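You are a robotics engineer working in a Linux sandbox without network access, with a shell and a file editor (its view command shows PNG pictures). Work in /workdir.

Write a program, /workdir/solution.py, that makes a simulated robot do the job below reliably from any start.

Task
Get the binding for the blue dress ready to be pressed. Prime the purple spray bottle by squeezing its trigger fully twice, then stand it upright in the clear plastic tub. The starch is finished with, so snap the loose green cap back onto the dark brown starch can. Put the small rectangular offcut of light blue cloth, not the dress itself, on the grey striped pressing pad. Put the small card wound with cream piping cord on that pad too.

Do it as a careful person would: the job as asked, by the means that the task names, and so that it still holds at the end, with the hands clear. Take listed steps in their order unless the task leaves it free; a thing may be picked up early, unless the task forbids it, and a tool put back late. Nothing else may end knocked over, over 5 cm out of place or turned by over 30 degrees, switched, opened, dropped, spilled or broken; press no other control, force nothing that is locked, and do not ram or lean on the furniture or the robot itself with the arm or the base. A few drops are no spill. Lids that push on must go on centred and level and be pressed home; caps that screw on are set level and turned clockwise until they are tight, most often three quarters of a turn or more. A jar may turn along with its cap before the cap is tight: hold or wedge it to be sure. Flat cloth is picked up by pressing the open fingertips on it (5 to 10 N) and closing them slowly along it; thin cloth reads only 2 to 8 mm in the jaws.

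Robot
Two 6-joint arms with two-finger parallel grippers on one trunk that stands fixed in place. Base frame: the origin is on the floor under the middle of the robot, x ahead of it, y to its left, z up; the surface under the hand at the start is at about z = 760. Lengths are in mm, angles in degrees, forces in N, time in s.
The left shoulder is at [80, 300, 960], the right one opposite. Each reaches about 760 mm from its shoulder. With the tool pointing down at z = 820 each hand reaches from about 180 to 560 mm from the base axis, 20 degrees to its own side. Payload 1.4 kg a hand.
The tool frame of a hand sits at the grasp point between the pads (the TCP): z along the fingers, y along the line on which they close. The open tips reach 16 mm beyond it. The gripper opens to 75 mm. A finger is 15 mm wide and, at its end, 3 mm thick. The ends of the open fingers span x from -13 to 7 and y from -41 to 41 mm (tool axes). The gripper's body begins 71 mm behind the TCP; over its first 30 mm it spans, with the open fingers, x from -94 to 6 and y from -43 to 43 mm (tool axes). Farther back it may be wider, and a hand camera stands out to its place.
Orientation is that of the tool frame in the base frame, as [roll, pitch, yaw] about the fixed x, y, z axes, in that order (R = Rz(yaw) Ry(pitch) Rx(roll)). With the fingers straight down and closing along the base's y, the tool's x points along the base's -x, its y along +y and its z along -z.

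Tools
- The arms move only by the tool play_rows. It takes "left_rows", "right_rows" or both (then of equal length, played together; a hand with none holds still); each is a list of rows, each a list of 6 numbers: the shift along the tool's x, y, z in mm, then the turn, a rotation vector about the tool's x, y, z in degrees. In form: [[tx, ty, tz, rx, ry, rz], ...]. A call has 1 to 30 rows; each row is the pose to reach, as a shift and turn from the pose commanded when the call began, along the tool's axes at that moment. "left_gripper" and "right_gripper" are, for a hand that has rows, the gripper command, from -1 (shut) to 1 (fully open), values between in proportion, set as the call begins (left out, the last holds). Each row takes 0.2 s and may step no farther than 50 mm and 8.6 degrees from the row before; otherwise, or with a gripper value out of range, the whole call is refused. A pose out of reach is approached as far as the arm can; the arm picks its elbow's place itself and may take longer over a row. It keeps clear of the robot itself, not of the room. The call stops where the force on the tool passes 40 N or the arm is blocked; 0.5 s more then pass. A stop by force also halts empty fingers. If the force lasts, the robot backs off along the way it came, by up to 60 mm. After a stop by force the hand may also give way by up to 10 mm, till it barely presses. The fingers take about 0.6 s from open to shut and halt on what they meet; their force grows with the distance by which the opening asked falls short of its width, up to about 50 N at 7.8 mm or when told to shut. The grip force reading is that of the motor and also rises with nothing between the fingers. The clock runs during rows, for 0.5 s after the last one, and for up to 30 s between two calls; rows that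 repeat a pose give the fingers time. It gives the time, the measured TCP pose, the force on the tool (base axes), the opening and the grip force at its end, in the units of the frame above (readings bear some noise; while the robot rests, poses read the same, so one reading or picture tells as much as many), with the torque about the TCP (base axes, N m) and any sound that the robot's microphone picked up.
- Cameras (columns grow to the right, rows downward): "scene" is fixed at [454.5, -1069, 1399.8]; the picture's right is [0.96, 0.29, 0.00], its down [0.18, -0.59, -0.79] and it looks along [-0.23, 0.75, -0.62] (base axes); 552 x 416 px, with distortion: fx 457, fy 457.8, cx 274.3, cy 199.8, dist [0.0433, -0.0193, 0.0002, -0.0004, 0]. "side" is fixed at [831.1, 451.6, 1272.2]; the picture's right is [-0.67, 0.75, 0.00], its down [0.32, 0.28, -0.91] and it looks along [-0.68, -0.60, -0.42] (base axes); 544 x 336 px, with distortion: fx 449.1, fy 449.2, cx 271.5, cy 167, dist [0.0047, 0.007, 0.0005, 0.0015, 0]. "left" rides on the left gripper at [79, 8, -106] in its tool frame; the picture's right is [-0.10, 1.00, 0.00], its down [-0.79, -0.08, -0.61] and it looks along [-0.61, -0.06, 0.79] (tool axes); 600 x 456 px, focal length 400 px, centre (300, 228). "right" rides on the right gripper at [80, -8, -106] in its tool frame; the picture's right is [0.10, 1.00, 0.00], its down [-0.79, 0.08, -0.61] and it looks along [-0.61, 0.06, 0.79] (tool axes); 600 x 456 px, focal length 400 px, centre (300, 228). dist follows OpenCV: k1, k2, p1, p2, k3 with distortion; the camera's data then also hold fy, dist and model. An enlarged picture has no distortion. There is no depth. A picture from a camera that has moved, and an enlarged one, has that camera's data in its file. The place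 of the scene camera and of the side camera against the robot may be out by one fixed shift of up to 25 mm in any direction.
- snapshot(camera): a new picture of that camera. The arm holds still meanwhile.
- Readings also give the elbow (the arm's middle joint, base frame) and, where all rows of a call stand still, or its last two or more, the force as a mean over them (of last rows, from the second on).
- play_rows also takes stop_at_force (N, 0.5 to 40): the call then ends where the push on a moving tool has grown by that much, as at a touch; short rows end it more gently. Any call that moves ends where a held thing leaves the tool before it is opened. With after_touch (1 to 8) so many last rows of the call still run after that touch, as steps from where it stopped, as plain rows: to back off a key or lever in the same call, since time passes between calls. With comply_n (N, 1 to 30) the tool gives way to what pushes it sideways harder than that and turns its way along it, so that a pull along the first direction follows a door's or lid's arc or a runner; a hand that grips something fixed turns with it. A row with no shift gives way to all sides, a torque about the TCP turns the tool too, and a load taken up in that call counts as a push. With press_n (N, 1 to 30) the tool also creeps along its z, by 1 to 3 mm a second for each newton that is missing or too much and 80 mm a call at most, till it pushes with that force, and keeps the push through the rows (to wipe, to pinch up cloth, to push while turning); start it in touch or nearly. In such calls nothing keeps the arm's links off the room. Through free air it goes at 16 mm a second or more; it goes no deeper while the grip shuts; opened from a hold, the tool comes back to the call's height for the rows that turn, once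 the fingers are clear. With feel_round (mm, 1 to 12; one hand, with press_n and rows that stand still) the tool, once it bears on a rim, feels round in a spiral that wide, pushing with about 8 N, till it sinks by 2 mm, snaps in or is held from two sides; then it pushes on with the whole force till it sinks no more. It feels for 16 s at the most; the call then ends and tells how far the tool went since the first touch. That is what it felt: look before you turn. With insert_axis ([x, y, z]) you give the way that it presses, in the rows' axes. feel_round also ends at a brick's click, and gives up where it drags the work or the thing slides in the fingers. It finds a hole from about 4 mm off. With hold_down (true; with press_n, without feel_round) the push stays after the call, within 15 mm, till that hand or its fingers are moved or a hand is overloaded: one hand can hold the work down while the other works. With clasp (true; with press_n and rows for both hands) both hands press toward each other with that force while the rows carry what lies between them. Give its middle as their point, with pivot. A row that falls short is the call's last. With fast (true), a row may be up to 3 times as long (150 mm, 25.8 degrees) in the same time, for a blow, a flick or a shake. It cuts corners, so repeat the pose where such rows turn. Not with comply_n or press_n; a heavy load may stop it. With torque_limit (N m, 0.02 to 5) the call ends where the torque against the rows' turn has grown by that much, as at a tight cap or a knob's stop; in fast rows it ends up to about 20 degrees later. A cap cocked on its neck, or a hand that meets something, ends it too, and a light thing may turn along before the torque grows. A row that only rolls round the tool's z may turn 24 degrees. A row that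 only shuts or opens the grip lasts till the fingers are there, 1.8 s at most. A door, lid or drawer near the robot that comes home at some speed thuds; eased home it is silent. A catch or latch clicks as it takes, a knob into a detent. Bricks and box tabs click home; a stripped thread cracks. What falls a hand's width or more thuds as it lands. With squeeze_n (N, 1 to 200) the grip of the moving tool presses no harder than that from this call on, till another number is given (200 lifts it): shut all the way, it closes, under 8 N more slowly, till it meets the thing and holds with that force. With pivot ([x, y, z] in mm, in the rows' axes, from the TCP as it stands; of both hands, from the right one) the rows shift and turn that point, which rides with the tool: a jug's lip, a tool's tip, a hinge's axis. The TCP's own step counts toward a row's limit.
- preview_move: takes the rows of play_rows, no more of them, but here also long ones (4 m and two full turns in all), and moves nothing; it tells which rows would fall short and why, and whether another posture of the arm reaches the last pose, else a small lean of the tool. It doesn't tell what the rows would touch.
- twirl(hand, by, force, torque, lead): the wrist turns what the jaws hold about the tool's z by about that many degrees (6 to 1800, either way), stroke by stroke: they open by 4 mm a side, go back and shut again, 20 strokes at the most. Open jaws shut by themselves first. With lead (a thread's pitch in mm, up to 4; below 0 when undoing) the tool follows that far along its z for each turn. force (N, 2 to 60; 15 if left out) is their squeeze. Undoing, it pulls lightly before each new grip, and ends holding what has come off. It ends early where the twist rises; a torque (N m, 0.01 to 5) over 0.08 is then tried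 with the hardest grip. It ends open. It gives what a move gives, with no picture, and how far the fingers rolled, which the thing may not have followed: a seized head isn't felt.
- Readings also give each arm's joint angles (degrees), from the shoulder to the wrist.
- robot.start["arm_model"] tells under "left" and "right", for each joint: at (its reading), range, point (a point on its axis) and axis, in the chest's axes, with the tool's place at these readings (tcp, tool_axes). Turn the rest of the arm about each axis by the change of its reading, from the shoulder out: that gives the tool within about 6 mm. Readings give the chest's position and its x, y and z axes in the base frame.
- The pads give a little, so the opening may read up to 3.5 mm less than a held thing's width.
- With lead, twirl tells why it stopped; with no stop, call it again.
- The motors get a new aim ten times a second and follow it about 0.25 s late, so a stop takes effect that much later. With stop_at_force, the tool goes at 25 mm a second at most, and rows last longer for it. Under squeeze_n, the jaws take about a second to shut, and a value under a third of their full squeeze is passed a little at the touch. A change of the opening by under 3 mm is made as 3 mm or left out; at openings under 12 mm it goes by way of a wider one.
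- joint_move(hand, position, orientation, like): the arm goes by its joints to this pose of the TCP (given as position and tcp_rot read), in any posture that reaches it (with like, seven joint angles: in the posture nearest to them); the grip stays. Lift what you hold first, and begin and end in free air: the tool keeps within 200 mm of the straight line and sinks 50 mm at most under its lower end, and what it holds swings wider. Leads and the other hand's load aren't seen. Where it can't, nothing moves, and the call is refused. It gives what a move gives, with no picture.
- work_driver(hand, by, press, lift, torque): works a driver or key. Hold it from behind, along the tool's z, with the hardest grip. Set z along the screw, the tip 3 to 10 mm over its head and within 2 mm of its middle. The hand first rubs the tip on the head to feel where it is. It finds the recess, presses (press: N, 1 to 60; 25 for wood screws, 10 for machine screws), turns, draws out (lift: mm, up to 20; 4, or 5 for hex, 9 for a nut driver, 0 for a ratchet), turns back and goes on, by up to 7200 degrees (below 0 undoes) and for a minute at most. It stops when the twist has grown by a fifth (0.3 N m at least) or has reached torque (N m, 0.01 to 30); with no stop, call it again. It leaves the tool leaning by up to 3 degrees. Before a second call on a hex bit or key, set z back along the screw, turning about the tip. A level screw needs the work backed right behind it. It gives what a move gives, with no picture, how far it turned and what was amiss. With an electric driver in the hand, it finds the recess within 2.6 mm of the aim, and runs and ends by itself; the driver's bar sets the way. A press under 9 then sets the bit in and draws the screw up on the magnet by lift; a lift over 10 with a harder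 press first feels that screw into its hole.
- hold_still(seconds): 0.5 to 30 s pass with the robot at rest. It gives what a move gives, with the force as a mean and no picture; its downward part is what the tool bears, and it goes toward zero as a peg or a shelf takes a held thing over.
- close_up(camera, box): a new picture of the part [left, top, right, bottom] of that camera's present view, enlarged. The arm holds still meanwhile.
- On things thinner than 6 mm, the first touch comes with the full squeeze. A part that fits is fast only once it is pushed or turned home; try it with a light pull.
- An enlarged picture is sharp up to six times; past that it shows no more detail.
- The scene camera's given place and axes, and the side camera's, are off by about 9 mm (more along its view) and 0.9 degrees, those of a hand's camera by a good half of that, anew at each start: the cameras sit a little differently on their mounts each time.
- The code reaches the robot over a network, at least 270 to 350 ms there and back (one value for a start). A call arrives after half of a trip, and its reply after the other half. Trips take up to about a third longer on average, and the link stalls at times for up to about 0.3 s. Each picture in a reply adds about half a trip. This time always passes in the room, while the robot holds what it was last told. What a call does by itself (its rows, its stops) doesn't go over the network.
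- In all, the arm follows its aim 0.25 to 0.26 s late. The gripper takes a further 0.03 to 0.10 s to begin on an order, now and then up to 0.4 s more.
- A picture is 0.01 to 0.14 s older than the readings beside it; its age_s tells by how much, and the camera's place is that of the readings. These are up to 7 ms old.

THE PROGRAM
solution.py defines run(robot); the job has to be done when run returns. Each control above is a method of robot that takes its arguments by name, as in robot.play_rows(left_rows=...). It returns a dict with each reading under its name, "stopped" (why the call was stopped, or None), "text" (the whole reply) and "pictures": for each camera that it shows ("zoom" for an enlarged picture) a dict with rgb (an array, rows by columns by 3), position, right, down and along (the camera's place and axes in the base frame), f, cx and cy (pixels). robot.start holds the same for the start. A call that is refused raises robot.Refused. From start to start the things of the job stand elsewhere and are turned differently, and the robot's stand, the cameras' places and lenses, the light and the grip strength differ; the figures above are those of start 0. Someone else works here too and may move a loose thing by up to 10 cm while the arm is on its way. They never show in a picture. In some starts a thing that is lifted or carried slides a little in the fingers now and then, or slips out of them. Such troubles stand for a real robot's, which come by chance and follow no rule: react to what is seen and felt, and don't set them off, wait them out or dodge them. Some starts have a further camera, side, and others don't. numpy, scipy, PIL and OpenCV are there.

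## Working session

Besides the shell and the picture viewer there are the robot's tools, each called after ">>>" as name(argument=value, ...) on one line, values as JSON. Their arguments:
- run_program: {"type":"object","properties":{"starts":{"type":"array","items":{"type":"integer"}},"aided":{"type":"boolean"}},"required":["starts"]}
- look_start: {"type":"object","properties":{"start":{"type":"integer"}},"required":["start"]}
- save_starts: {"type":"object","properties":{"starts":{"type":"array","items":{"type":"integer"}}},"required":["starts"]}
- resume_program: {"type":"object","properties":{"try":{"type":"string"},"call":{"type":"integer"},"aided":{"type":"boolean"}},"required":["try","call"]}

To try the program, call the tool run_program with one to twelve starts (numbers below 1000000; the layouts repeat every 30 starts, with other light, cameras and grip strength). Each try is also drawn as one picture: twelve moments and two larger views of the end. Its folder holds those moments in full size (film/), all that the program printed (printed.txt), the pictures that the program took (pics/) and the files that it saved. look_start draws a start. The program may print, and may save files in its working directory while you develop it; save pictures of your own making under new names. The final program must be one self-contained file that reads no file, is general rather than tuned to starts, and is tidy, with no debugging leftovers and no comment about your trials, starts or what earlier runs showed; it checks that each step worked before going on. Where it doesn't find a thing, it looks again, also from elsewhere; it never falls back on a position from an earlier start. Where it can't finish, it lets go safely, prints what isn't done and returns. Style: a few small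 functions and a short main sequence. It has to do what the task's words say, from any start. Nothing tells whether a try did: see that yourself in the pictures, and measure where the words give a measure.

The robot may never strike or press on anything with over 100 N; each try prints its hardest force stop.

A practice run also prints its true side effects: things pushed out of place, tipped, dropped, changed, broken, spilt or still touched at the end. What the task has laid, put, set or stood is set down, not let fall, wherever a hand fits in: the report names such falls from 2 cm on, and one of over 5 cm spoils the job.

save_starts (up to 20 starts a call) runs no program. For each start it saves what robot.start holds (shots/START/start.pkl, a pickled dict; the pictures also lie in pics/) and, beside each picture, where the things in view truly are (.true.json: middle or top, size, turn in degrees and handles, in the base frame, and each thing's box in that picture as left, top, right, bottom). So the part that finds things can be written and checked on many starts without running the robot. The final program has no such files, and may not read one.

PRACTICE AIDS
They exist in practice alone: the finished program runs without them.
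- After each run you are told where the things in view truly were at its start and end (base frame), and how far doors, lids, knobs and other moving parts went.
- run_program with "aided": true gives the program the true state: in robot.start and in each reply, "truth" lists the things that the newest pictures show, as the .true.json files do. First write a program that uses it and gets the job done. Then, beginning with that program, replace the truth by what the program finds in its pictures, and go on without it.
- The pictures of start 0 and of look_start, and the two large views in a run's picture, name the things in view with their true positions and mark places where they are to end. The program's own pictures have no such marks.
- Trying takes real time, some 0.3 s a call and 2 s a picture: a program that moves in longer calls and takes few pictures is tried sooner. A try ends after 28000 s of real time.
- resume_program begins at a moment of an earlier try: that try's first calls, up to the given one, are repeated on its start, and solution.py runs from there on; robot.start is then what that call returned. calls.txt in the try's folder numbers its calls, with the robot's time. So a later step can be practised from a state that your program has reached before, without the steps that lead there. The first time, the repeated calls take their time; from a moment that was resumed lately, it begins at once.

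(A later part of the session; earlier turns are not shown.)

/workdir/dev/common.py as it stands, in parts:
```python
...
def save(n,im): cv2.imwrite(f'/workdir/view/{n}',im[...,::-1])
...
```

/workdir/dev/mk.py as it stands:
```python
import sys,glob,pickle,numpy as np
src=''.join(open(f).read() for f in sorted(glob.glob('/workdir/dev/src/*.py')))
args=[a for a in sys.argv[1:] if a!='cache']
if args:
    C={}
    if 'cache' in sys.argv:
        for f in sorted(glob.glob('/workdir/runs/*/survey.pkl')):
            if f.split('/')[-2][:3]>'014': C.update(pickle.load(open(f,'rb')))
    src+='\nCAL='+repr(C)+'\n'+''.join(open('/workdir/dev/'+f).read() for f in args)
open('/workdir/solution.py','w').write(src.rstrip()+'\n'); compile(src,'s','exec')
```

View /tmp/end044.png

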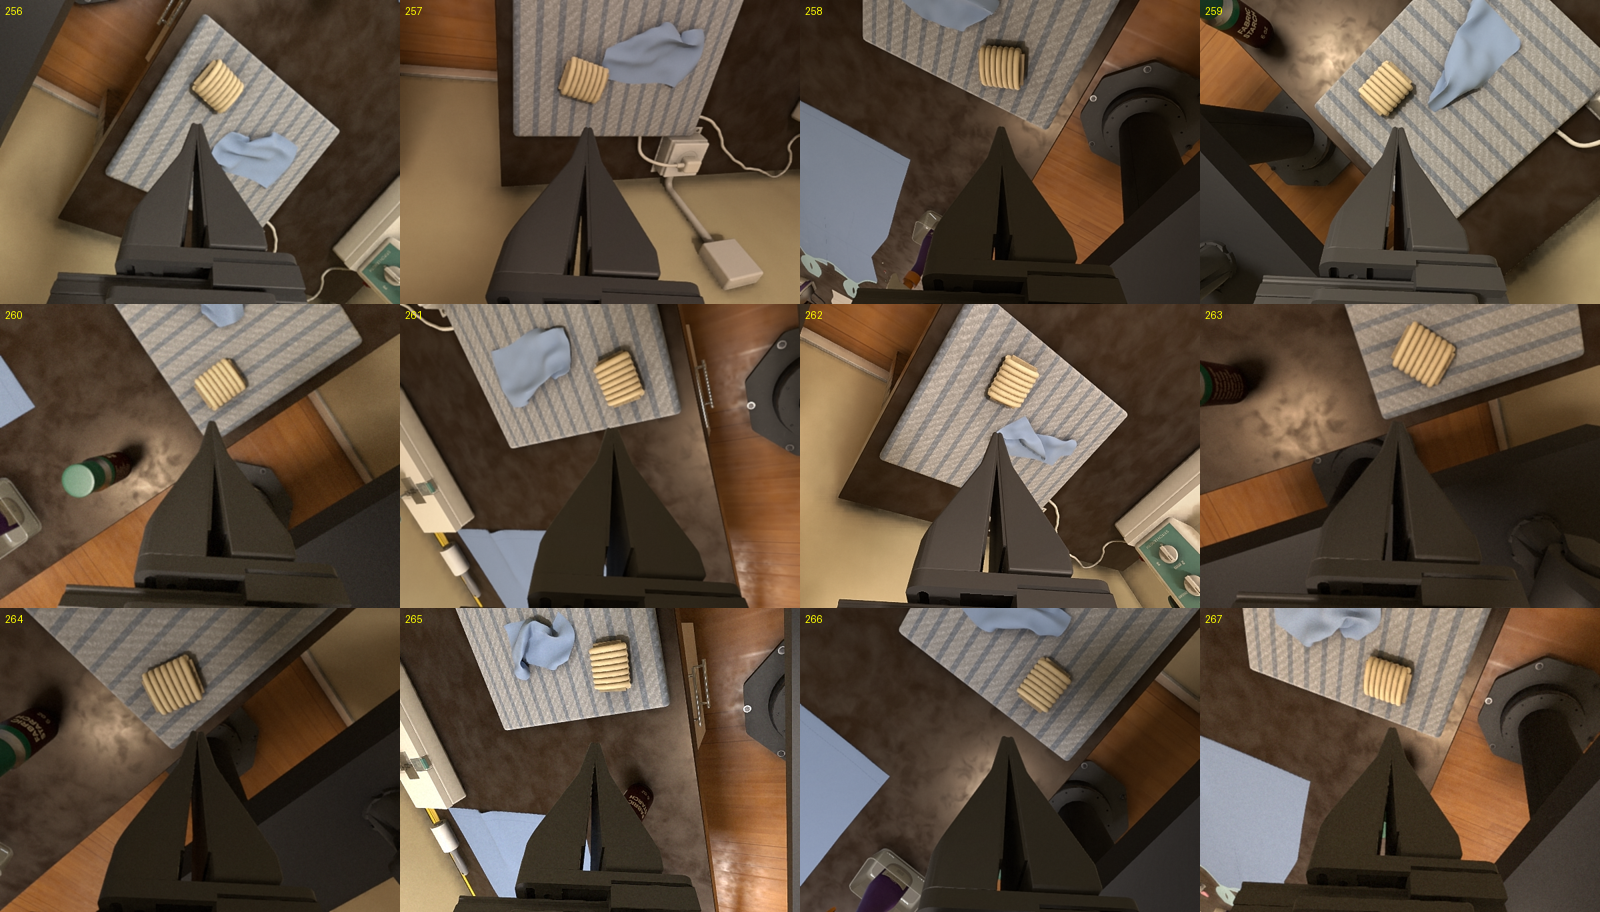

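View /workdir/runs/044_start257/film.png

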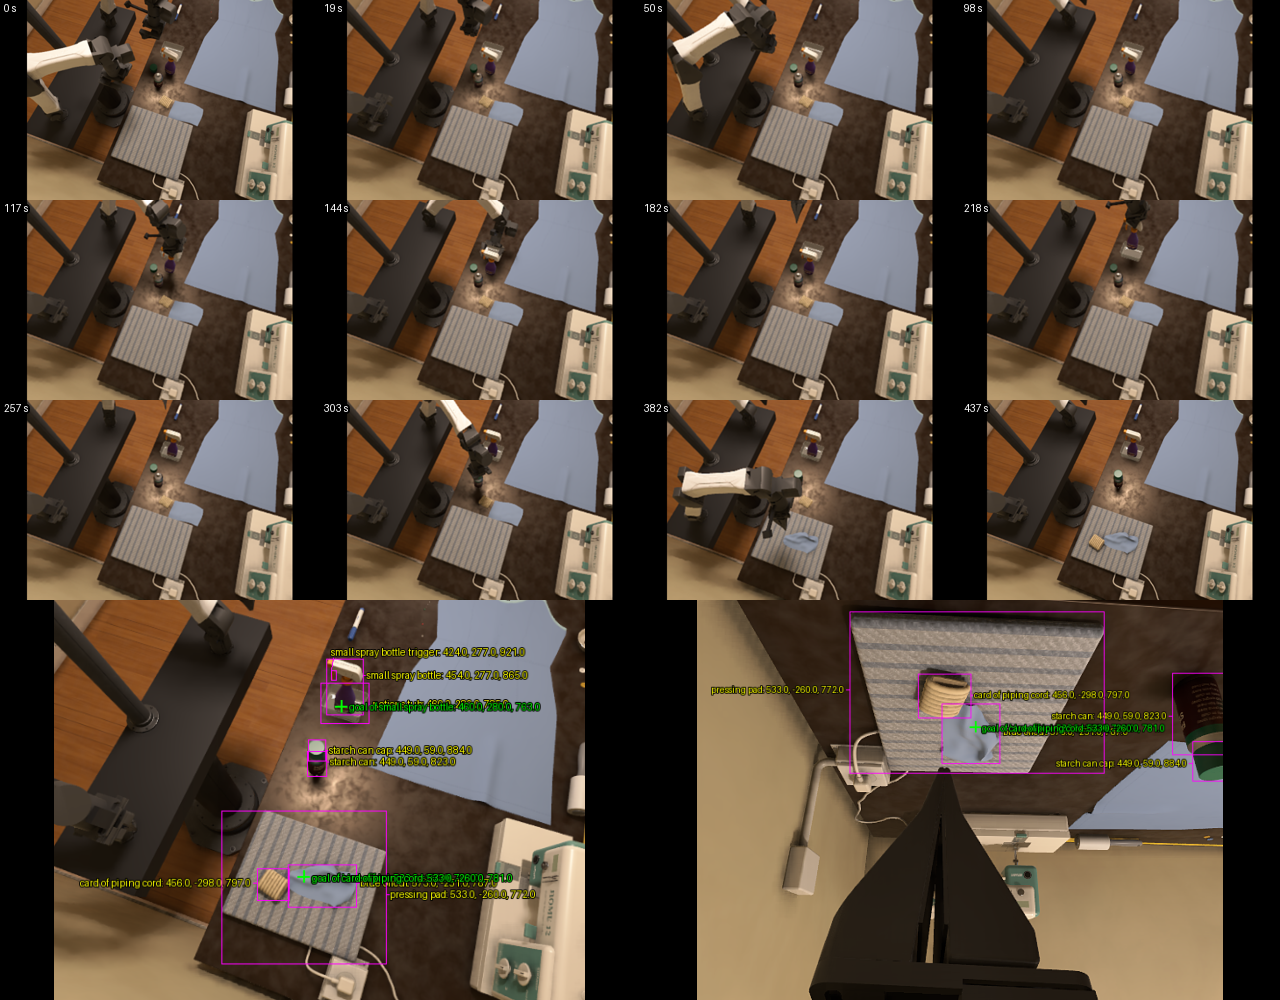

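>>> run_program(starts=[268,269,276,277,278,279,280,281,282,283,284,285])

```text
start 268: the program ran to its end; ended at 459 s after 202 calls; force stops 0; side effects: none; picture: runs/045_start268/film.png
truly, at the start (base frame, mm): small spray bottle middle [471.0, 132.0, 861.0], turned -18.0 degrees; small spray bottle trigger middle [443.0, 141.0, 918.0], turned to -0.0 degrees (shut 0.0, open 20.0); notions tub top [410.0, 280.0, 764.0], turned -4.0 degrees; starch can middle [305.0, 54.0, 823.0], turned 17.0 degrees; blue offcut middle [605.0, -54.0, 761.0], its own corners [[518.0, -114.0, 761.0], [685.0, -109.0, 767.0], [691.0, -4.0, 760.0], [524.0, -7.0, 760.0]], 100% lying open; pressing pad top [483.0, -260.0, 781.0], turned 0.0 degrees; card of piping cord middle [453.0, -58.0, 775.0], turned 95.0 degrees; spray button middle [305.0, 54.0, 891.0], slid to -0.0 (shut 0.0, open 2.0); marker pen middle [350.0, 600.0, 769.0], turned -90.0 degrees; notions tub middle [410.0, 280.0, 785.0], turned 0.0 degrees; starch can cap middle [340.0, 140.0, 777.0], turned -90.0 degrees; pressing pad middle [483.0, -260.0, 772.0], turned 0.0 degrees
truly, at the end (base frame, mm): small spray bottle middle [404.0, 278.0, 865.0], turned 0.0 degrees; small spray bottle trigger middle [374.0, 278.0, 921.0], turned to -0.0 degrees (shut 0.0, open 20.0); notions tub top [410.0, 280.0, 763.0], turned -4.0 degrees; starch can middle [304.0, 54.0, 823.0], turned 17.0 degrees; blue offcut middle [519.0, -252.0, 786.0], its own corners [[448.0, -252.0, 784.0], [589.0, -306.0, 786.0], [599.0, -201.0, 780.0], [475.0, -245.0, 781.0]], 71% lying open; pressing pad top [483.0, -260.0, 781.0], turned 0.0 degrees; card of piping cord middle [410.0, -189.0, 794.0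], turned 97.0 degrees; spray button middle [304.0, 54.0, 891.0], slid to -0.0 (shut 0.0, open 2.0); starch can cap middle [304.0, 54.0, 884.0], turned -136.0 degrees; notions tub middle [410.0, 280.0, 785.0], turned 0.0 degrees; pressing pad middle [483.0, -260.0, 772.0], turned 0.0 degrees; marker pen middle [350.0, 600.0, 769.0], turned -90.0 degrees
truly, parts that move: small spray bottle trigger turns from 0 (shut) to 20 (open) degrees: -0 at the start, -0 to 20 on the way, -0 at the end; spray button slides from 0 (shut) to 2 (open) mm: -0 at the start, -0 to -0 on the way, -0 at the end; bobbin cover slides from 0 (shut) to 38 (open) mm: 0 at the start, 0 to 0 on the way, 0 at the end; stitch length dial turns from 0 (shut) to 180 (open) degrees: 0 at the start, 0 to 0 on the way, 0 at the end
All done.

start 269: the program ran to its end; ended at 436 s after 206 calls; force stops 0; side effects: none; picture: runs/045_start269/film.png
truly, at the start (base frame, mm): small spray bottle middle [424.0, 37.0, 861.0], turned 27.0 degrees; small spray bottle trigger middle [397.0, 23.0, 918.0], turned to -0.0 degrees (shut 0.0, open 20.0); notions tub top [360.0, 230.0, 764.0], turned -4.0 degrees; starch can middle [281.0, -98.0, 823.0], turned -162.0 degrees; blue offcut middle [555.0, -104.0, 761.0], its own corners [[468.0, -164.0, 761.0], [635.0, -159.0, 767.0], [641.0, -54.0, 760.0], [474.0, -57.0, 760.0]], 100% lying open; pressing pad top [433.0, -310.0, 781.0], turned 0.0 degrees; card of piping cord middle [420.0, -99.0, 775.0], turned 141.0 degrees; spray button middle [281.0, -98.0, 891.0], slid to -0.0 (shut 0.0, open 2.0); marker pen middle [300.0, 550.0, 769.0], turned -90.0 degrees; pressing pad middle [433.0, -310.0, 772.0], turned 0.0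 degrees; notions tub middle [360.0, 230.0, 785.0], turned 0.0 degrees; starch can cap middle [290.0, 90.0, 777.0], turned -90.0 degrees; sewing pin middle [510.0, 715.0, 761.0], turned 78.0 degrees
truly, at the end (base frame, mm): small spray bottle middle [351.0, 226.0, 865.0], turned 0.0 degrees; small spray bottle trigger middle [321.0, 226.0, 921.0], turned to -0.0 degrees (shut 0.0, open 20.0); starch can middle [282.0, -99.0, 823.0], turned -161.0 degrees; blue offcut middle [469.0, -295.0, 790.0], its own corners [[424.0, -300.0, 781.0], [539.0, -324.0, 786.0], [539.0, -243.0, 784.0], [428.0, -300.0, 782.0]], 60% lying open; pressing pad top [433.0, -310.0, 781.0], turned 0.0 degrees; card of piping cord middle [358.0, -233.0, 794.0], turned 142.0 degrees; starch can cap middle [282.0, -99.0, 884.0], turned -67.0 degrees; notions tub middle [360.0, 230.0, 785.0], turned 0.0 degrees; pressing pad middle [433.0, -310.0, 772.0], turned 0.0 degrees; marker pen middle [300.0, 550.0, 769.0], turned -90.0 degrees
truly, parts that move: small spray bottle trigger turns from 0 (shut) to 20 (open) degrees: -0 at the start, -0 to 20 on the way, -0 at the end; spray button slides from 0 (shut) to 2 (open) mm: -0 at the start, -0 to -0 on the way, -0 at the end; bobbin cover slides from 0 (shut) to 38 (open) mm: 0 at the start, 0 to 0 on the way, 0 at the end; stitch length dial turns from 0 (shut) to 180 (open) degrees: 0 at the start, 0 to 0 on the way, 0 at the end
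All done.

start 276: the program ran to its end; ended at 564 s after 264 calls; force stops 0; side effects: none; picture: runs/045_start276/film.png
truly, at the start (base frame, mm): small spray bottle middle [509.0, -27.0, 861.0], turned 178.0 degrees; small spray bottle trigger middle [539.0, -28.0, 918.0], turned to -0.0 degrees (shut 0.0, open 20.0); notions tub top [460.0, 180.0, 764.0], turned -4.0 degrees; starch can middle [365.0, -46.0, 823.0], turned -129.0 degrees; blue offcut middle [655.0, -154.0, 761.0], its own corners [[568.0, -214.0, 761.0], [735.0, -209.0, 767.0], [741.0, -104.0, 760.0], [574.0, -107.0, 760.0]], 100% lying open; pressing pad top [533.0, -360.0, 781.0], turned 0.0 degrees; card of piping cord middle [494.0, -134.0, 775.0], turned 104.0 degrees; spray button middle [365.0, -46.0, 891.0], slid to -0.0 (shut 0.0, open 2.0); starch can cap middle [390.0, 40.0, 777.0], turned -90.0 degrees; notions tub middle [460.0, 180.0, 785.0], turned 0.0 degrees; pressing pad middle [533.0, -360.0, 772.0], turned 0.0 degrees
truly, at the end (base frame, mm): small spray bottle middle [468.0, 176.0, 865.0], turned 179.0 degrees; small spray bottle trigger middle [498.0, 175.0, 921.0], turned to -0.0 degrees (shut 0.0, open 20.0); notions tub top [460.0, 180.0, 763.0], turned -4.0 degrees; starch can middle [365.0, -47.0, 823.0], turned -129.0 degrees; blue offcut middle [573.0, -349.0, 787.0], its own corners [[500.0, -353.0, 783.0], [633.0, -387.0, 783.0], [649.0, -294.0, 780.0], [528.0, -343.0, 781.0]], 74% lying open; pressing pad top [533.0, -360.0, 782.0], turned 0.0 degrees; card of piping cord middle [459.0, -284.0, 794.0], turned 103.0 degrees; spray button middle [365.0, -47.0, 891.0], slid to -0.0 (shut 0.0, open 2.0); starch can cap middle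 [365.0, -47.0, 884.0], turned -112.0 degrees; notions tub middle [460.0, 180.0, 785.0], turned 0.0 degrees; pressing pad middle [533.0, -360.0, 773.0], turned 0.0 degrees
truly, parts that move: small spray bottle trigger turns from 0 (shut) to 20 (open) degrees: -0 at the start, -0 to 20 on the way, -0 at the end; spray button slides from 0 (shut) to 2 (open) mm: -0 at the start, -0 to -0 on the way, -0 at the end; top desk pedestal drawer slides from 0 (shut) to 455 (open) mm: 0 at the start, 0 to 0 on the way, 0 at the end; bobbin cover slides from 0 (shut) to 38 (open) mm: 0 at the start, 0 to 0 on the way, 0 at the end; middle desk pedestal drawer slides from 0 (shut) to 455 (open) mm: 0 at the start, 0 to 0 on the way, 0 at the end; start button slides from 0 (shut) to 2 (open) mm: -0 at the start, -0 to -0 on the way, -0 at the end; reverse lever slides from 0 (shut) to 12 (open) mm: -0 at the start, -0 to -0 on the way, -0 at the end; stitch pattern dial turns from 0 (shut) to 90 (open) degrees: 0 at the start, 0 to 0 on the way, 0 at the end
Trouble: the cap did not snap on.
All done.

start 277: the program ran to its end; ended at 388 s after 176 calls; force stops 0; side effects: none; picture: runs/045_start277/film.png
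truly, at the start (base frame, mm): small spray bottle middle [459.0, 131.0, 861.0], turned -170.0 degrees; small spray bottle trigger middle [489.0, 136.0, 918.0], turned to -0.0 degrees (shut 0.0, open 20.0); notions tub top [410.0, 230.0, 764.0], turned -4.0 degrees; starch can middle [379.0, 8.0, 823.0], turned 128.0 degrees; blue offcut middle [605.0, -104.0, 761.0], its own corners [[518.0, -163.0, 761.0], [685.0, -159.0, 767.0], [691.0, -54.0, 760.0], [524.0, -57.0, 760.0]], 100% lying open; pressing pad top [483.0, -310.0, 781.0], turned 0.0 degrees; card of piping cord middle [423.0, -109.0, 775.0], turned -6.0 degrees; spray button middle [379.0, 8.0, 891.0], slid to -0.0 (shut 0.0, open 2.0); marker pen middle [350.0, 550.0, 769.0], turned -90.0 degrees; starch can cap middle [340.0, 90.0, 777.0], turned -90.0 degrees; notions tub middle [410.0, 230.0, 785.0], turned 0.0 degrees; fabric clip middle [350.0, 748.0, 764.0], turned -90.0 degrees; pressing pad middle [483.0, -310.0, 772.0], turned 0.0 degrees
truly, at the end (base frame, mm): small spray bottle middle [420.0, 227.0, 865.0], turned 179.0 degrees; small spray bottle trigger middle [450.0, 227.0, 921.0], turned to -0.0 degrees (shut 0.0, open 20.0); notions tub top [410.0, 230.0, 763.0], turned -4.0 degrees; starch can middle [380.0, 9.0, 823.0], turned 128.0 degrees; blue offcut middle [517.0, -299.0, 786.0], its own corners [[444.0, -307.0, 782.0], [578.0, -340.0, 782.0], [596.0, -248.0, 780.0], [468.0, -286.0, 782.0]], 80% lying open; pressing pad top [483.0, -310.0, 781.0], turned 0.0 degrees; card of piping cord middle [407.0, -233.0, 794.0], turned -6.0 degrees; notions tub middle [410.0, 230.0, 785.0], turned 0.0 degrees; starch can cap middle [380.0, 9.0, 884.0], turned -76.0 degrees; marker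 pen middle [350.0, 550.0, 769.0], turned -90.0 degrees; pressing pad middle [483.0, -310.0, 772.0], turned 0.0 degrees
truly, parts that move: small spray bottle trigger turns from 0 (shut) to 20 (open) degrees: -0 at the start, -0 to 20 on the way, -0 at the end; spray button slides from 0 (shut) to 2 (open) mm: -0 at the start, -0 to -0 on the way, -0 at the end; bobbin cover slides from 0 (shut) to 38 (open) mm: 0 at the start, 0 to 0 on the way, 0 at the end; start button slides from 0 (shut) to 2 (open) mm: -0 at the start, -0 to -0 on the way, -0 at the end; reverse lever slides from 0 (shut) to 12 (open) mm: -0 at the start, -0 to -0 on the way, -0 at the end; stitch pattern dial turns from 0 (shut) to 90 (open) degrees: 0 at the start, 0 to 0 on the way, 0 at the end; stitch length dial turns from 0 (shut) to 180 (open) degrees: 0 at the start, 0 to 0 on the way, 0 at the end
All done.

start 278: the program ran to its end; ended at 440 s after 196 calls; force stops 0; side effects: none; picture: runs/045_start278/film.png
truly, at the start (base frame, mm): small spray bottle middle [394.0, 113.0, 861.0], turned -168.0 degrees; small spray bottle trigger middle [423.0, 119.0, 918.0], turned to -0.0 degrees (shut 0.0, open 20.0); notions tub top [360.0, 230.0, 764.0], turned -4.0 degrees; starch can middle [444.0, 18.0, 823.0], turned -41.0 degrees; blue offcut middle [555.0, -104.0, 761.0], its own corners [[468.0, -164.0, 761.0], [635.0, -159.0, 767.0], [641.0, -54.0, 760.0], [474.0, -57.0, 760.0]], 100% lying open; pressing pad top [433.0, -310.0, 781.0], turned 0.0 degrees; card of piping cord middle [364.0, -102.0, 775.0], turned -161.0 degrees; spray button middle [444.0, 18.0, 891.0], slid to -0.0 (shut 0.0, open 2.0); starch can cap middle [290.0, 90.0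, 777.0], turned -90.0 degrees; notions tub middle [360.0, 230.0, 785.0], turned 0.0 degrees; pressing pad middle [433.0, -310.0, 772.0], turned 0.0 degrees
truly, at the end (base frame, mm): small spray bottle middle [369.0, 229.0, 865.0], turned 180.0 degrees; small spray bottle trigger middle [399.0, 229.0, 921.0], turned to -0.0 degrees (shut 0.0, open 20.0); notions tub top [360.0, 230.0, 763.0], turned -4.0 degrees; starch can middle [444.0, 18.0, 823.0], turned -41.0 degrees; blue offcut middle [472.0, -302.0, 786.0], its own corners [[409.0, -299.0, 781.0], [518.0, -335.0, 782.0], [559.0, -263.0, 781.0], [428.0, -291.0, 783.0]], 79% lying open; pressing pad top [433.0, -310.0, 781.0], turned 0.0 degrees; card of piping cord middle [362.0, -235.0, 794.0], turned -161.0 degrees; notions tub middle [360.0, 230.0, 785.0], turned 0.0 degrees; pressing pad middle [433.0, -310.0, 772.0], turned 0.0 degrees; marker pen middle [300.0, 550.0, 769.0], turned -90.0 degrees; starch can cap middle [444.0, 18.0, 884.0], turned -135.0 degrees
truly, parts that move: small spray bottle trigger turns from 0 (shut) to 20 (open) degrees: -0 at the start, -0 to 20 on the way, -0 at the end; spray button slides from 0 (shut) to 2 (open) mm: -0 at the start, -0 to -0 on the way, -0 at the end; bobbin cover slides from 0 (shut) to 38 (open) mm: 0 at the start, 0 to 0 on the way, 0 at the end; reverse lever slides from 0 (shut) to 12 (open) mm: -0 at the start, -0 to -0 on the way, -0 at the end; presser foot lever turns from 0 (shut) to 20 (open) degrees: 14 at the start, 14 to 14 on the way, 14 at the end; stitch pattern dial turns from 0 (shut) to 90 (open) degrees: 0 at the start, 0 to 0 on the way, 0 at the end; stitch length dial turns from 0 (shut) to 180 (open) degrees: 0 at the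 start, 0 to 0 on the way, 0 at the end
All done.

start 279: the program ran to its end; ended at 452 s after 215 calls; force stops 0; side effects: none; picture: runs/045_start279/film.png
truly, at the start (base frame, mm): small spray bottle middle [512.0, 62.0, 861.0], turned 142.0 degrees; small spray bottle trigger middle [536.0, 44.0, 918.0], turned to -0.0 degrees (shut 0.0, open 20.0); notions tub top [460.0, 280.0, 764.0], turned -4.0 degrees; starch can middle [383.0, 58.0, 823.0], turned -88.0 degrees; blue offcut middle [655.0, -54.0, 761.0], its own corners [[568.0, -114.0, 761.0], [735.0, -109.0, 767.0], [741.0, -4.0, 760.0], [574.0, -7.0, 760.0]], 100% lying open; pressing pad top [533.0, -260.0, 781.0], turned 0.0 degrees; card of piping cord middle [450.0, -50.0, 775.0], turned 11.0 degrees; spray button middle [383.0, 58.0, 891.0], slid to -0.0 (shut 0.0, open 2.0); starch can cap middle [390.0, 140.0, 777.0], turned -90.0 degrees; notions tub middle [460.0, 280.0, 785.0], turned 0.0 degrees; pressing pad middle [533.0, -260.0, 772.0], turned 0.0 degrees
truly, at the end (base frame, mm): small spray bottle middle [471.0, 278.0, 865.0], turned 180.0 degrees; small spray bottle trigger middle [501.0, 278.0, 921.0], turned to -0.0 degrees (shut 0.0, open 20.0); notions tub top [460.0, 280.0, 763.0], turned -4.0 degrees; starch can middle [383.0, 58.0, 823.0], turned -88.0 degrees; blue offcut middle [571.0, -252.0, 786.0], its own corners [[485.0, -306.0, 783.0], [635.0, -288.0, 782.0], [646.0, -193.0, 780.0], [530.0, -244.0, 781.0]], 83% lying open; pressing pad top [533.0, -260.0, 781.0], turned 0.0 degrees; card of piping cord middle [455.0, -185.0, 794.0], turned 11.0 degrees; spray button middle [383.0, 58.0, 891.0], slid to -0.0 (shut 0.0, open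 2.0); starch can cap middle [383.0, 58.0, 884.0], turned -90.0 degrees; notions tub middle [460.0, 280.0, 785.0], turned 0.0 degrees; pressing pad middle [533.0, -260.0, 772.0], turned 0.0 degrees
truly, parts that move: small spray bottle trigger turns from 0 (shut) to 20 (open) degrees: -0 at the start, -0 to 20 on the way, -0 at the end; spray button slides from 0 (shut) to 2 (open) mm: -0 at the start, -0 to -0 on the way, -0 at the end; bobbin cover slides from 0 (shut) to 38 (open) mm: 0 at the start, 0 to 0 on the way, 0 at the end; start button slides from 0 (shut) to 2 (open) mm: -0 at the start, -0 to -0 on the way, -0 at the end; reverse lever slides from 0 (shut) to 12 (open) mm: -0 at the start, -0 to -0 on the way, -0 at the end; stitch pattern dial turns from 0 (shut) to 90 (open) degrees: 0 at the start, 0 to 0 on the way, 0 at the end; stitch length dial turns from 0 (shut) to 180 (open) degrees: 0 at the start, 0 to 0 on the way, 0 at the end
All done.

start 280: the program ran to its end; ended at 414 s after 191 calls; force stops 0; side effects: none; picture: runs/045_start280/film.png
truly, at the start (base frame, mm): small spray bottle middle [439.0, 103.0, 861.0], turned 163.0 degrees; small spray bottle trigger middle [468.0, 95.0, 918.0], turned to -0.0 degrees (shut 0.0, open 20.0); notions tub top [410.0, 230.0, 764.0], turned -4.0 degrees; starch can middle [409.0, 16.0, 823.0], turned -53.0 degrees; blue offcut middle [605.0, -104.0, 761.0], its own corners [[518.0, -163.0, 761.0], [685.0, -159.0, 767.0], [691.0, -54.0, 760.0], [524.0, -57.0, 760.0]], 100% lying open; pressing pad top [483.0, -310.0, 781.0], turned 0.0 degrees; card of piping cord middle [495.0, -19.0, 775.0], turned 102.0 degrees; spray button middle [409.0, 16.0,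 891.0], slid to -0.0 (shut 0.0, open 2.0); starch can cap middle [340.0, 90.0, 777.0], turned -90.0 degrees; notions tub middle [410.0, 230.0, 785.0], turned 0.0 degrees; pressing pad middle [483.0, -310.0, 772.0], turned 0.0 degrees
truly, at the end (base frame, mm): small spray bottle middle [395.0, 229.0, 865.0], turned -180.0 degrees; small spray bottle trigger middle [425.0, 229.0, 921.0], turned to -0.0 degrees (shut 0.0, open 20.0); notions tub top [410.0, 230.0, 763.0], turned -4.0 degrees; starch can middle [410.0, 15.0, 823.0], turned -53.0 degrees; blue offcut middle [521.0, -303.0, 789.0], its own corners [[467.0, -297.0, 781.0], [564.0, -335.0, 782.0], [598.0, -262.0, 781.0], [476.0, -297.0, 784.0]], 61% lying open; pressing pad top [483.0, -310.0, 781.0], turned 0.0 degrees; card of piping cord middle [411.0, -235.0, 794.0], turned 102.0 degrees; notions tub middle [410.0, 230.0, 785.0], turned 0.0 degrees; spray button middle [410.0, 15.0, 891.0], slid to -0.0 (shut 0.0, open 2.0); starch can cap middle [410.0, 15.0, 884.0], turned -71.0 degrees; pressing pad middle [483.0, -310.0, 772.0], turned 0.0 degrees; marker pen middle [350.0, 550.0, 769.0], turned -90.0 degrees
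truly, parts that move: small spray bottle trigger turns from 0 (shut) to 20 (open) degrees: -0 at the start, -0 to 20 on the way, -0 at the end; spray button slides from 0 (shut) to 2 (open) mm: -0 at the start, -0 to -0 on the way, -0 at the end; bobbin cover slides from 0 (shut) to 38 (open) mm: 0 at the start, 0 to 0 on the way, 0 at the end; start button slides from 0 (shut) to 2 (open) mm: -0 at the start, -0 to -0 on the way, -0 at the end; reverse lever slides from 0 (shut) to 12 (open) mm: -0 at the start, -0 to -0 on the way, -0 at the end; stitch pattern dial turns from 0 (shut) to 90 (open) degrees: 0 at the start, 0 to 0 on the way, 0 at the end; stitch length dial turns from 0 (shut) to 180 (open) degrees: 0 at the start, 0 to 0 on the way, 0 at the end
All done.

start 281: the program ran to its end; ended at 437 s after 204 calls; force stops 0; side effects: none; picture: runs/045_start281/film.png
truly, at the start (base frame, mm): small spray bottle middle [530.0, 55.0, 861.0], turned 86.0 degrees; small spray bottle trigger middle [528.0, 25.0, 918.0], turned to -0.0 degrees (shut 0.0, open 20.0); notions tub top [460.0, 280.0, 764.0], turned -4.0 degrees; starch can middle [357.0, -1.0, 823.0], turned 131.0 degrees; blue offcut middle [655.0, -54.0, 761.0], its own corners [[568.0, -113.0, 761.0], [735.0, -108.0, 767.0], [741.0, -4.0, 760.0], [574.0, -7.0, 760.0]], 100% lying open; pressing pad top [533.0, -260.0, 781.0], turned 0.0 degrees; card of piping cord middle [524.0, -58.0, 775.0], turned -86.0 degrees; spray button middle [357.0, -1.0, 891.0], slid to -0.0 (shut 0.0, open 2.0); starch can cap middle [390.0, 140.0, 777.0], turned -90.0 degrees; notions tub middle [460.0, 280.0, 785.0], turned 0.0 degrees; pressing pad middle [533.0, -260.0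, 772.0], turned 0.0 degrees
truly, at the end (base frame, mm): small spray bottle middle [450.0, 278.0, 865.0], turned 0.0 degrees; small spray bottle trigger middle [420.0, 279.0, 921.0], turned to -0.0 degrees (shut 0.0, open 20.0); notions tub top [460.0, 280.0, 763.0], turned -4.0 degrees; starch can middle [356.0, 0.0, 823.0], turned 132.0 degrees; blue offcut middle [572.0, -250.0, 786.0], its own corners [[492.0, -272.0, 782.0], [645.0, -296.0, 790.0], [648.0, -194.0, 780.0], [529.0, -249.0, 781.0]], 74% lying open; pressing pad top [533.0, -260.0, 781.0], turned 0.0 degrees; card of piping cord middle [461.0, -189.0, 795.0], turned -87.0 degrees; spray button middle [356.0, 0.0, 891.0], slid to -0.0 (shut 0.0, open 2.0); starch can cap middle [356.0, 0.0, 884.0], turned -134.0 degrees; notions tub middle [460.0, 280.0, 785.0], turned 0.0 degrees; pressing pad middle [533.0, -260.0, 772.0], turned 0.0 degrees
truly, parts that move: small spray bottle trigger turns from 0 (shut) to 20 (open) degrees: -0 at the start, -0 to 20 on the way, -0 at the end; spray button slides from 0 (shut) to 2 (open) mm: -0 at the start, -0 to -0 on the way, -0 at the end; top desk pedestal drawer slides from 0 (shut) to 455 (open) mm: 0 at the start, 0 to 0 on the way, 0 at the end; bobbin cover slides from 0 (shut) to 38 (open) mm: 0 at the start, 0 to 0 on the way, 0 at the end; start button slides from 0 (shut) to 2 (open) mm: -0 at the start, -0 to -0 on the way, -0 at the end; middle desk pedestal drawer slides from 0 (shut) to 455 (open) mm: 0 at the start, 0 to 0 on the way, 0 at the end; reverse lever slides from 0 (shut) to 12 (open) mm: -0 at the start, -0 to -0 on the way, -0 at the end; stitch pattern dial turns from 0 (shut) to 90 (open) degrees: 0 at the start, 0 to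 0 on the way, 0 at the end
All done.

start 282: the program ran to its end; ended at 451 s after 204 calls; force stops 0; side effects: none; picture: runs/045_start282/film.png
truly, at the start (base frame, mm): small spray bottle middle [468.0, 119.0, 861.0], turned -22.0 degrees; small spray bottle trigger middle [441.0, 130.0, 918.0], turned to -0.0 degrees (shut 0.0, open 20.0); notions tub top [410.0, 230.0, 764.0], turned -4.0 degrees; starch can middle [367.0, -119.0, 823.0], turned 11.0 degrees; blue offcut middle [605.0, -104.0, 761.0], its own corners [[518.0, -164.0, 761.0], [685.0, -159.0, 767.0], [691.0, -54.0, 760.0], [524.0, -57.0, 760.0]], 100% lying open; pressing pad top [483.0, -310.0, 781.0], turned 0.0 degrees; card of piping cord middle [473.0, -36.0, 775.0], turned 14.0 degrees; spray button middle [367.0, -119.0, 891.0], slid to -0.0 (shut 0.0, open 2.0); marker pen middle [350.0, 550.0, 769.0], turned -90.0 degrees; starch can cap middle [340.0, 90.0, 777.0], turned -90.0 degrees; pressing pad middle [483.0, -310.0, 772.0], turned 0.0 degrees; notions tub middle [410.0, 230.0, 785.0], turned 0.0 degrees; purple clip jaw middle [350.0, 748.0, 772.0], turned to -0.0 degrees (shut 0.0, open 32.0); fabric clip middle [350.0, 747.0, 764.0], turned -90.0 degrees
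truly, at the end (base frame, mm): small spray bottle middle [403.0, 228.0, 865.0], turned 0.0 degrees; small spray bottle trigger middle [373.0, 228.0, 921.0], turned to -0.0 degrees (shut 0.0, open 20.0); starch can middle [368.0, -119.0, 823.0], turned 11.0 degrees; blue offcut middle [509.0, -298.0, 792.0], its own corners [[443.0, -356.0, 790.0], [572.0, -280.0, 781.0], [594.0, -307.0, 793.0], [471.0, -286.0, 790.0]], 54% lying open; pressing pad top [483.0, -310.0, 781.0], turned 0.0 degrees; card of piping cord middle [405.0, -237.0, 794.0], turned 14.0 degrees; starch can cap middle [368.0, -119.0, 884.0], turned -136.0 degrees; notions tub middle [410.0, 230.0, 785.0], turned 0.0 degrees; pressing pad middle [483.0, -310.0, 772.0], turned 0.0 degrees; marker pen middle [350.0, 550.0, 769.0], turned -90.0 degrees
truly, parts that move: small spray bottle trigger turns from 0 (shut) to 20 (open) degrees: -0 at the start, -0 to 20 on the way, -0 at the end; spray button slides from 0 (shut) to 2 (open) mm: -0 at the start, -0 to -0 on the way, -0 at the end; purple clip jaw turns from 0 (shut) to 32 (open) degrees: -0 at the start, -0 to -0 on the way, -0 at the end; bobbin cover slides from 0 (shut) to 38 (open) mm: 0 at the start, 0 to 0 on the way, 0 at the end; start button slides from 0 (shut) to 2 (open) mm: -0 at the start, -0 to -0 on the way, -0 at the end; reverse lever slides from 0 (shut) to 12 (open) mm: -0 at the start, -0 to -0 on the way, -0 at the end; stitch pattern dial turns from 0 (shut) to 90 (open) degrees: 0 at the start, 0 to 0 on the way, 0 at the end; stitch length dial turns from 0 (shut) to 180 (open) degrees: 0 at the start, 0 to 0 on the way, 0 at the end
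All done.

start 283: the program ran to its end; ended at 471 s after 206 calls; force stops 0; side effects: none; picture: runs/045_start283/film.png
truly, at the start (base frame, mm): small spray bottle middle [477.0, -59.0, 861.0], turned 91.0 degrees; small spray bottle trigger middle [478.0, -89.0, 918.0], turned to -0.0 degrees (shut 0.0, open 20.0); notions tub top [460.0, 180.0, 764.0], turned -4.0 degrees; starch can middle [391.0, -41.0, 823.0], turned 152.0 degrees; blue offcut middle [655.0, -154.0, 761.0], its own corners [[568.0, -214.0, 761.0], [735.0, -209.0, 767.0], [741.0, -104.0, 760.0], [574.0, -107.0, 760.0]], 100% lying open; pressing pad top [533.0, -360.0, 781.0], turned 0.0 degrees; card of piping cord middle [389.0, -147.0, 775.0], turned -72.0 degrees; spray button middle [391.0, -41.0, 891.0], slid to -0.0 (shut 0.0, open 2.0); starch can cap middle [390.0, 40.0, 777.0], turned -90.0 degrees; notions tub middle [460.0, 180.0, 785.0], turned 0.0 degrees; pressing pad middle [533.0, -360.0, 772.0], turned 0.0 degrees
truly, at the end (base frame, mm): small spray bottle middle [448.0, 177.0, 865.0], turned -1.0 degrees; small spray bottle trigger middle [418.0, 178.0, 921.0], turned to -0.0 degrees (shut 0.0, open 20.0); starch can middle [391.0, -41.0, 823.0], turned 152.0 degrees; blue offcut middle [571.0, -348.0, 787.0], its own corners [[507.0, -355.0, 782.0], [642.0, -379.0, 787.0], [648.0, -295.0, 780.0], [524.0, -338.0, 781.0]], 77% lying open; pressing pad top [533.0, -360.0, 781.0], turned 0.0 degrees; card of piping cord middle [426.0, -285.0, 794.0], turned -103.0 degrees; spray button middle [391.0, -41.0, 891.0], slid to -0.0 (shut 0.0, open 2.0); starch can cap middle [391.0, -41.0, 884.0], turned -89.0 degrees; marker pen middle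 [400.0, 500.0, 769.0], turned -90.0 degrees; notions tub middle [460.0, 180.0, 785.0], turned 0.0 degrees; pressing pad middle [533.0, -360.0, 772.0], turned 0.0 degrees
truly, parts that move: small spray bottle trigger turns from 0 (shut) to 20 (open) degrees: -0 at the start, -0 to 20 on the way, -0 at the end; spray button slides from 0 (shut) to 2 (open) mm: -0 at the start, -0 to -0 on the way, -0 at the end; stitch length dial turns from 0 (shut) to 180 (open) degrees: 0 at the start, 0 to 0 on the way, 0 at the end
All done.

start 284: the program ran to its end; ended at 445 s after 199 calls; force stops 0; side effects: none; picture: runs/045_start284/film.png
truly, at the start (base frame, mm): small spray bottle middle [489.0, 164.0, 861.0], turned 8.0 degrees; small spray bottle trigger middle [459.0, 160.0, 918.0], turned to -0.0 degrees (shut 0.0, open 20.0); notions tub top [460.0, 280.0, 764.0], turned -4.0 degrees; starch can middle [379.0, 53.0, 823.0], turned 131.0 degrees; blue offcut middle [655.0, -54.0, 761.0], its own corners [[568.0, -114.0, 761.0], [735.0, -109.0, 767.0], [741.0, -4.0, 760.0], [574.0, -7.0, 760.0]], 100% lying open; pressing pad top [533.0, -260.0, 781.0], turned 0.0 degrees; card of piping cord middle [476.0, 55.0, 775.0], turned -148.0 degrees; marker pen middle [400.0, 600.0, 769.0], turned -90.0 degrees; starch can cap middle [390.0, 140.0, 777.0], turned -90.0 degrees; notions tub middle [460.0, 280.0, 785.0], turned 0.0 degrees; pressing pad middle [533.0, -260.0, 772.0], turned 0.0 degrees; purple clip jaw middle [400.0, 798.0, 772.0], turned to -0.0 degrees (shut 0.0, open 32.0)
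truly, at the end (base frame, mm): small spray bottle middle [452.0, 279.0, 865.0], turned 0.0 degrees; small spray bottle trigger middle [422.0, 279.0, 921.0], turned to -0.0 degrees (shut 0.0, open 20.0); starch can middle [379.0, 53.0, 823.0], turned 131.0 degrees; blue offcut middle [573.0, -247.0, 786.0], its own corners [[487.0, -297.0, 787.0], [643.0, -295.0, 787.0], [650.0, -190.0, 780.0], [538.0, -218.0, 781.0]], 78% lying open; pressing pad top [533.0, -260.0, 781.0], turned 0.0 degrees; card of piping cord middle [454.0, -190.0, 795.0], turned -128.0 degrees; starch can cap middle [379.0, 53.0, 884.0], turned -130.0 degrees; notions tub middle [460.0, 280.0, 785.0], turned 0.0 degrees; pressing pad middle [533.0, -260.0, 772.0], turned 0.0 degrees
truly, parts that move: small spray bottle trigger turns from 0 (shut) to 20 (open) degrees: -0 at the start, -0 to 20 on the way, -0 at the end; purple clip jaw turns from 0 (shut) to 32 (open) degrees: -0 at the start, -0 to -0 on the way, -0 at the end; spray button slides from 0 (shut) to 2 (open) mm: -0 at the start, -0 to -0 on the way, -0 at the end; bobbin cover slides from 0 (shut) to 38 (open) mm: 0 at the start, 0 to 0 on the way, 0 at the end; start button slides from 0 (shut) to 2 (open) mm: -0 at the start, -0 to -0 on the way, -0 at the end; reverse lever slides from 0 (shut) to 12 (open) mm: -0 at the start, -0 to -0 on the way, -0 at the end; stitch length dial turns from 0 (shut) to 180 (open) degrees: 0 at the start, 0 to 0 on the way, 0 at the end; presser foot lever turns from 0 (shut) to 20 (open) degrees: 14 at the start, 14 to 14 on the way, 14 at the end
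Trouble: the card slipped out of the fingers.
All done.

start 285: the program ran to its end; ended at 422 s after 180 calls; force stops 0; side effects: none; picture: runs/045_start285/film.png
truly, at the start (base frame, mm): small spray bottle middle [441.0, 177.0, 861.0], turned -178.0 degrees; small spray bottle trigger middle [471.0, 179.0, 918.0], turned to -0.0 degrees (shut 0.0, open 20.0); notions tub top [410.0, 280.0, 764.0], turned -4.0 degrees; starch can middle [387.0, 38.0, 823.0], turned 127.0 degrees; blue offcut middle [604.0, -53.0, 762.0], its own corners [[515.0, -109.0, 761.0], [682.0, -109.0, 767.0], [690.0, -5.0, 760.0], [532.0, -8.0, 782.0]], 100% lying open; pressing pad top [483.0, -260.0, 781.0], turned 0.0 degrees; card of piping cord middle [498.0, -34.0, 775.0], turned -110.0 degrees; spray button middle [387.0, 38.0, 891.0], slid to -0.0 (shut 0.0, open 2.0); marker pen middle [350.0, 600.0, 769.0], turned -90.0 degrees; starch can cap middle [340.0, 140.0, 777.0], turned -90.0 degrees; notions tub middle [410.0, 280.0, 785.0], turned 0.0 degrees; pressing pad middle [483.0, -260.0, 772.0], turned 0.0 degrees
truly, at the end (base frame, mm): small spray bottle middle [418.0, 277.0, 865.0], turned -180.0 degrees; small spray bottle trigger middle [448.0, 277.0, 921.0], turned to -0.0 degrees (shut 0.0, open 20.0); notions tub top [410.0, 280.0, 763.0], turned -4.0 degrees; starch can middle [387.0, 40.0, 823.0], turned 127.0 degrees; blue offcut middle [501.0, -245.0, 787.0], its own corners [[416.0, -240.0, 781.0], [562.0, -299.0, 788.0], [577.0, -196.0, 783.0], [471.0, -226.0, 781.0]], 64% lying open; pressing pad top [483.0, -260.0, 781.0], turned 0.0 degrees; card of piping cord middle [374.0, -186.0, 794.0], turned -110.0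 degrees; notions tub middle [410.0, 280.0, 785.0], turned 0.0 degrees; spray button middle [387.0, 40.0, 891.0], slid to -0.0 (shut 0.0, open 2.0); starch can cap middle [387.0, 40.0, 884.0], turned -76.0 degrees; pressing pad middle [483.0, -260.0, 772.0], turned 0.0 degrees; marker pen middle [350.0, 600.0, 769.0], turned -90.0 degrees
truly, parts that move: small spray bottle trigger turns from 0 (shut) to 20 (open) degrees: -0 at the start, -0 to 20 on the way, -0 at the end; spray button slides from 0 (shut) to 2 (open) mm: -0 at the start, -0 to -0 on the way, -0 at the end; bobbin cover slides from 0 (shut) to 38 (open) mm: 0 at the start, 0 to 0 on the way, 0 at the end; start button slides from 0 (shut) to 2 (open) mm: -0 at the start, -0 to -0 on the way, -0 at the end; presser foot lever turns from 0 (shut) to 20 (open) degrees: 14.6 at the start, 14.6 to 14.6 on the way, 14.6 at the end; reverse lever slides from 0 (shut) to 12 (open) mm: -0 at the start, -0 to -0 on the way, -0 at the end; stitch pattern dial turns from 0 (shut) to 90 (open) degrees: 0 at the start, 0 to 0 on the way, 0 at the end; stitch length dial turns from 0 (shut) to 180 (open) degrees: 0 at the start, 0 to 0 on the way, 0 at the end
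All done.
```

```bash
cd /workdir; python - <<'E'
from PIL import Image, ImageDraw
import glob
fs=sorted(glob.glob('runs/045_start280/pics/*.png'))
fs=[f for f in fs if not f.split('/')[-1].startswith('000')][22:37]
W=5
im=Image.new('RGB',(W*360,((len(fs)+W-1)//W)*274))
for i,f in enumerate(fs):
    a=Image.open(f).resize((360,274)); ImageDraw.Draw(a).text((5,5),f.split('/')[-1],fill='yellow'); im.paste(a,((i%W)*360,(i//W)*274))
im.save('/tmp/m280.png')
E
```

```text
(no output)
```

View /tmp/m280.png

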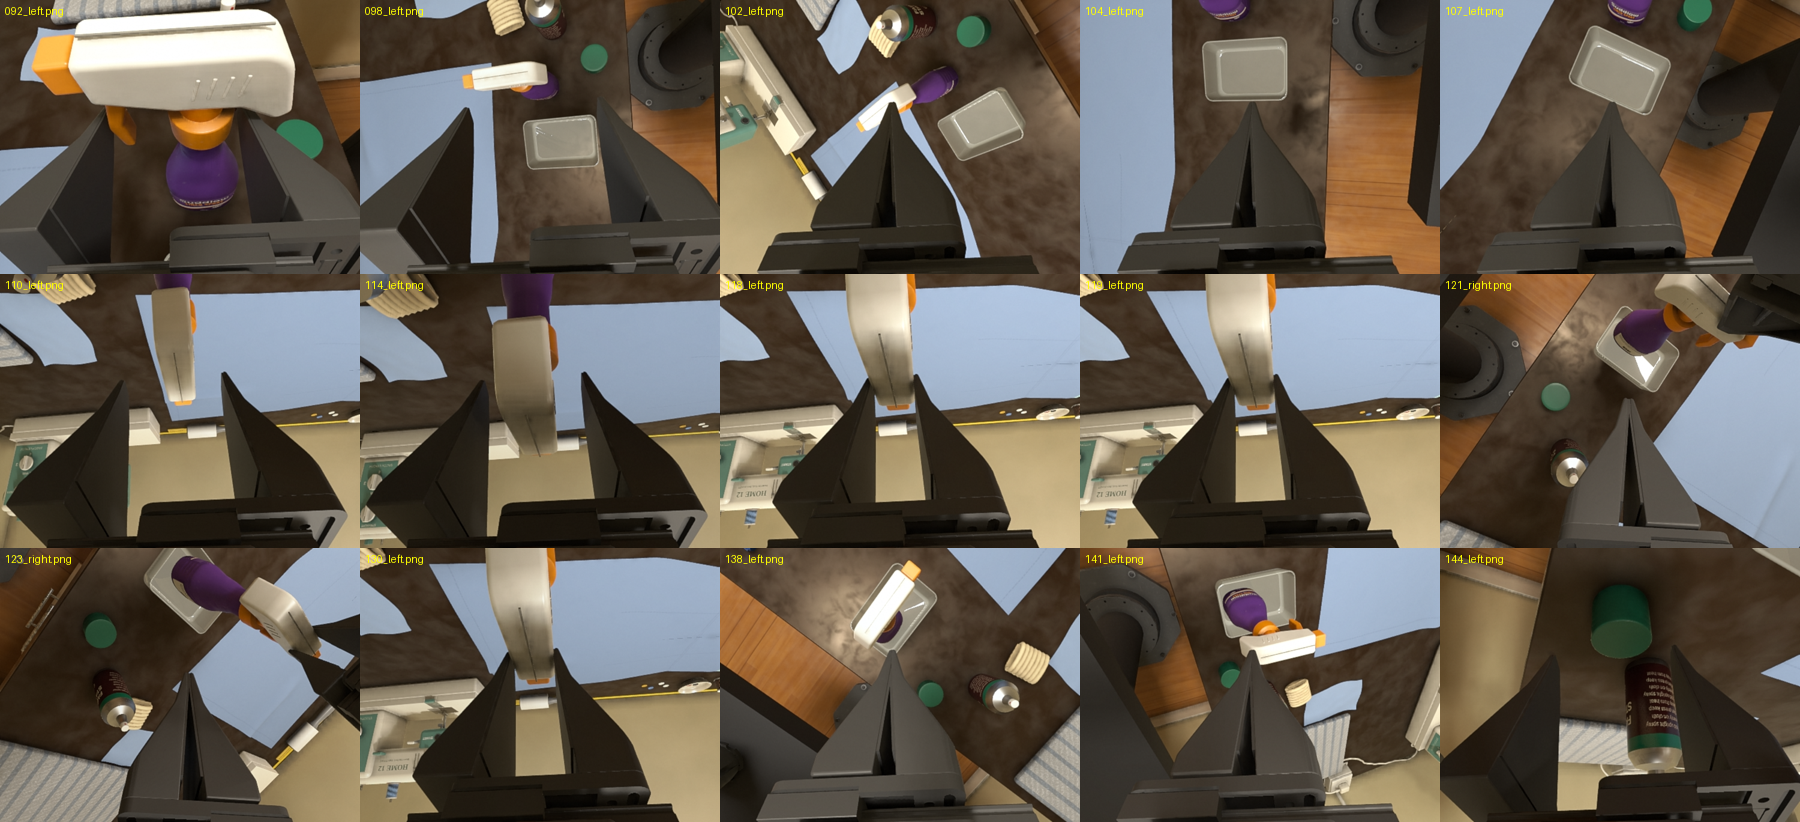

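```bash
cd /workdir/dev; python mk.py x_dbg.py; grep -n snapshot ../runs/045_start280/calls.txt | sed -n 27,37p | cut -d: -f2 | tr '\n' ';'
```

```text
86 182.2 s snapshot;89 190.1 s snapshot;92 194.9 s snapshot;95 203.6 s snapshot;96 204.4 s snapshot;98 208.9 s snapshot;100 211.6 s snapshot;106 221.3 s snapshot;113 240.2 s snapshot;115 243.6 s snapshot;118 254.4 s snapshot;
```

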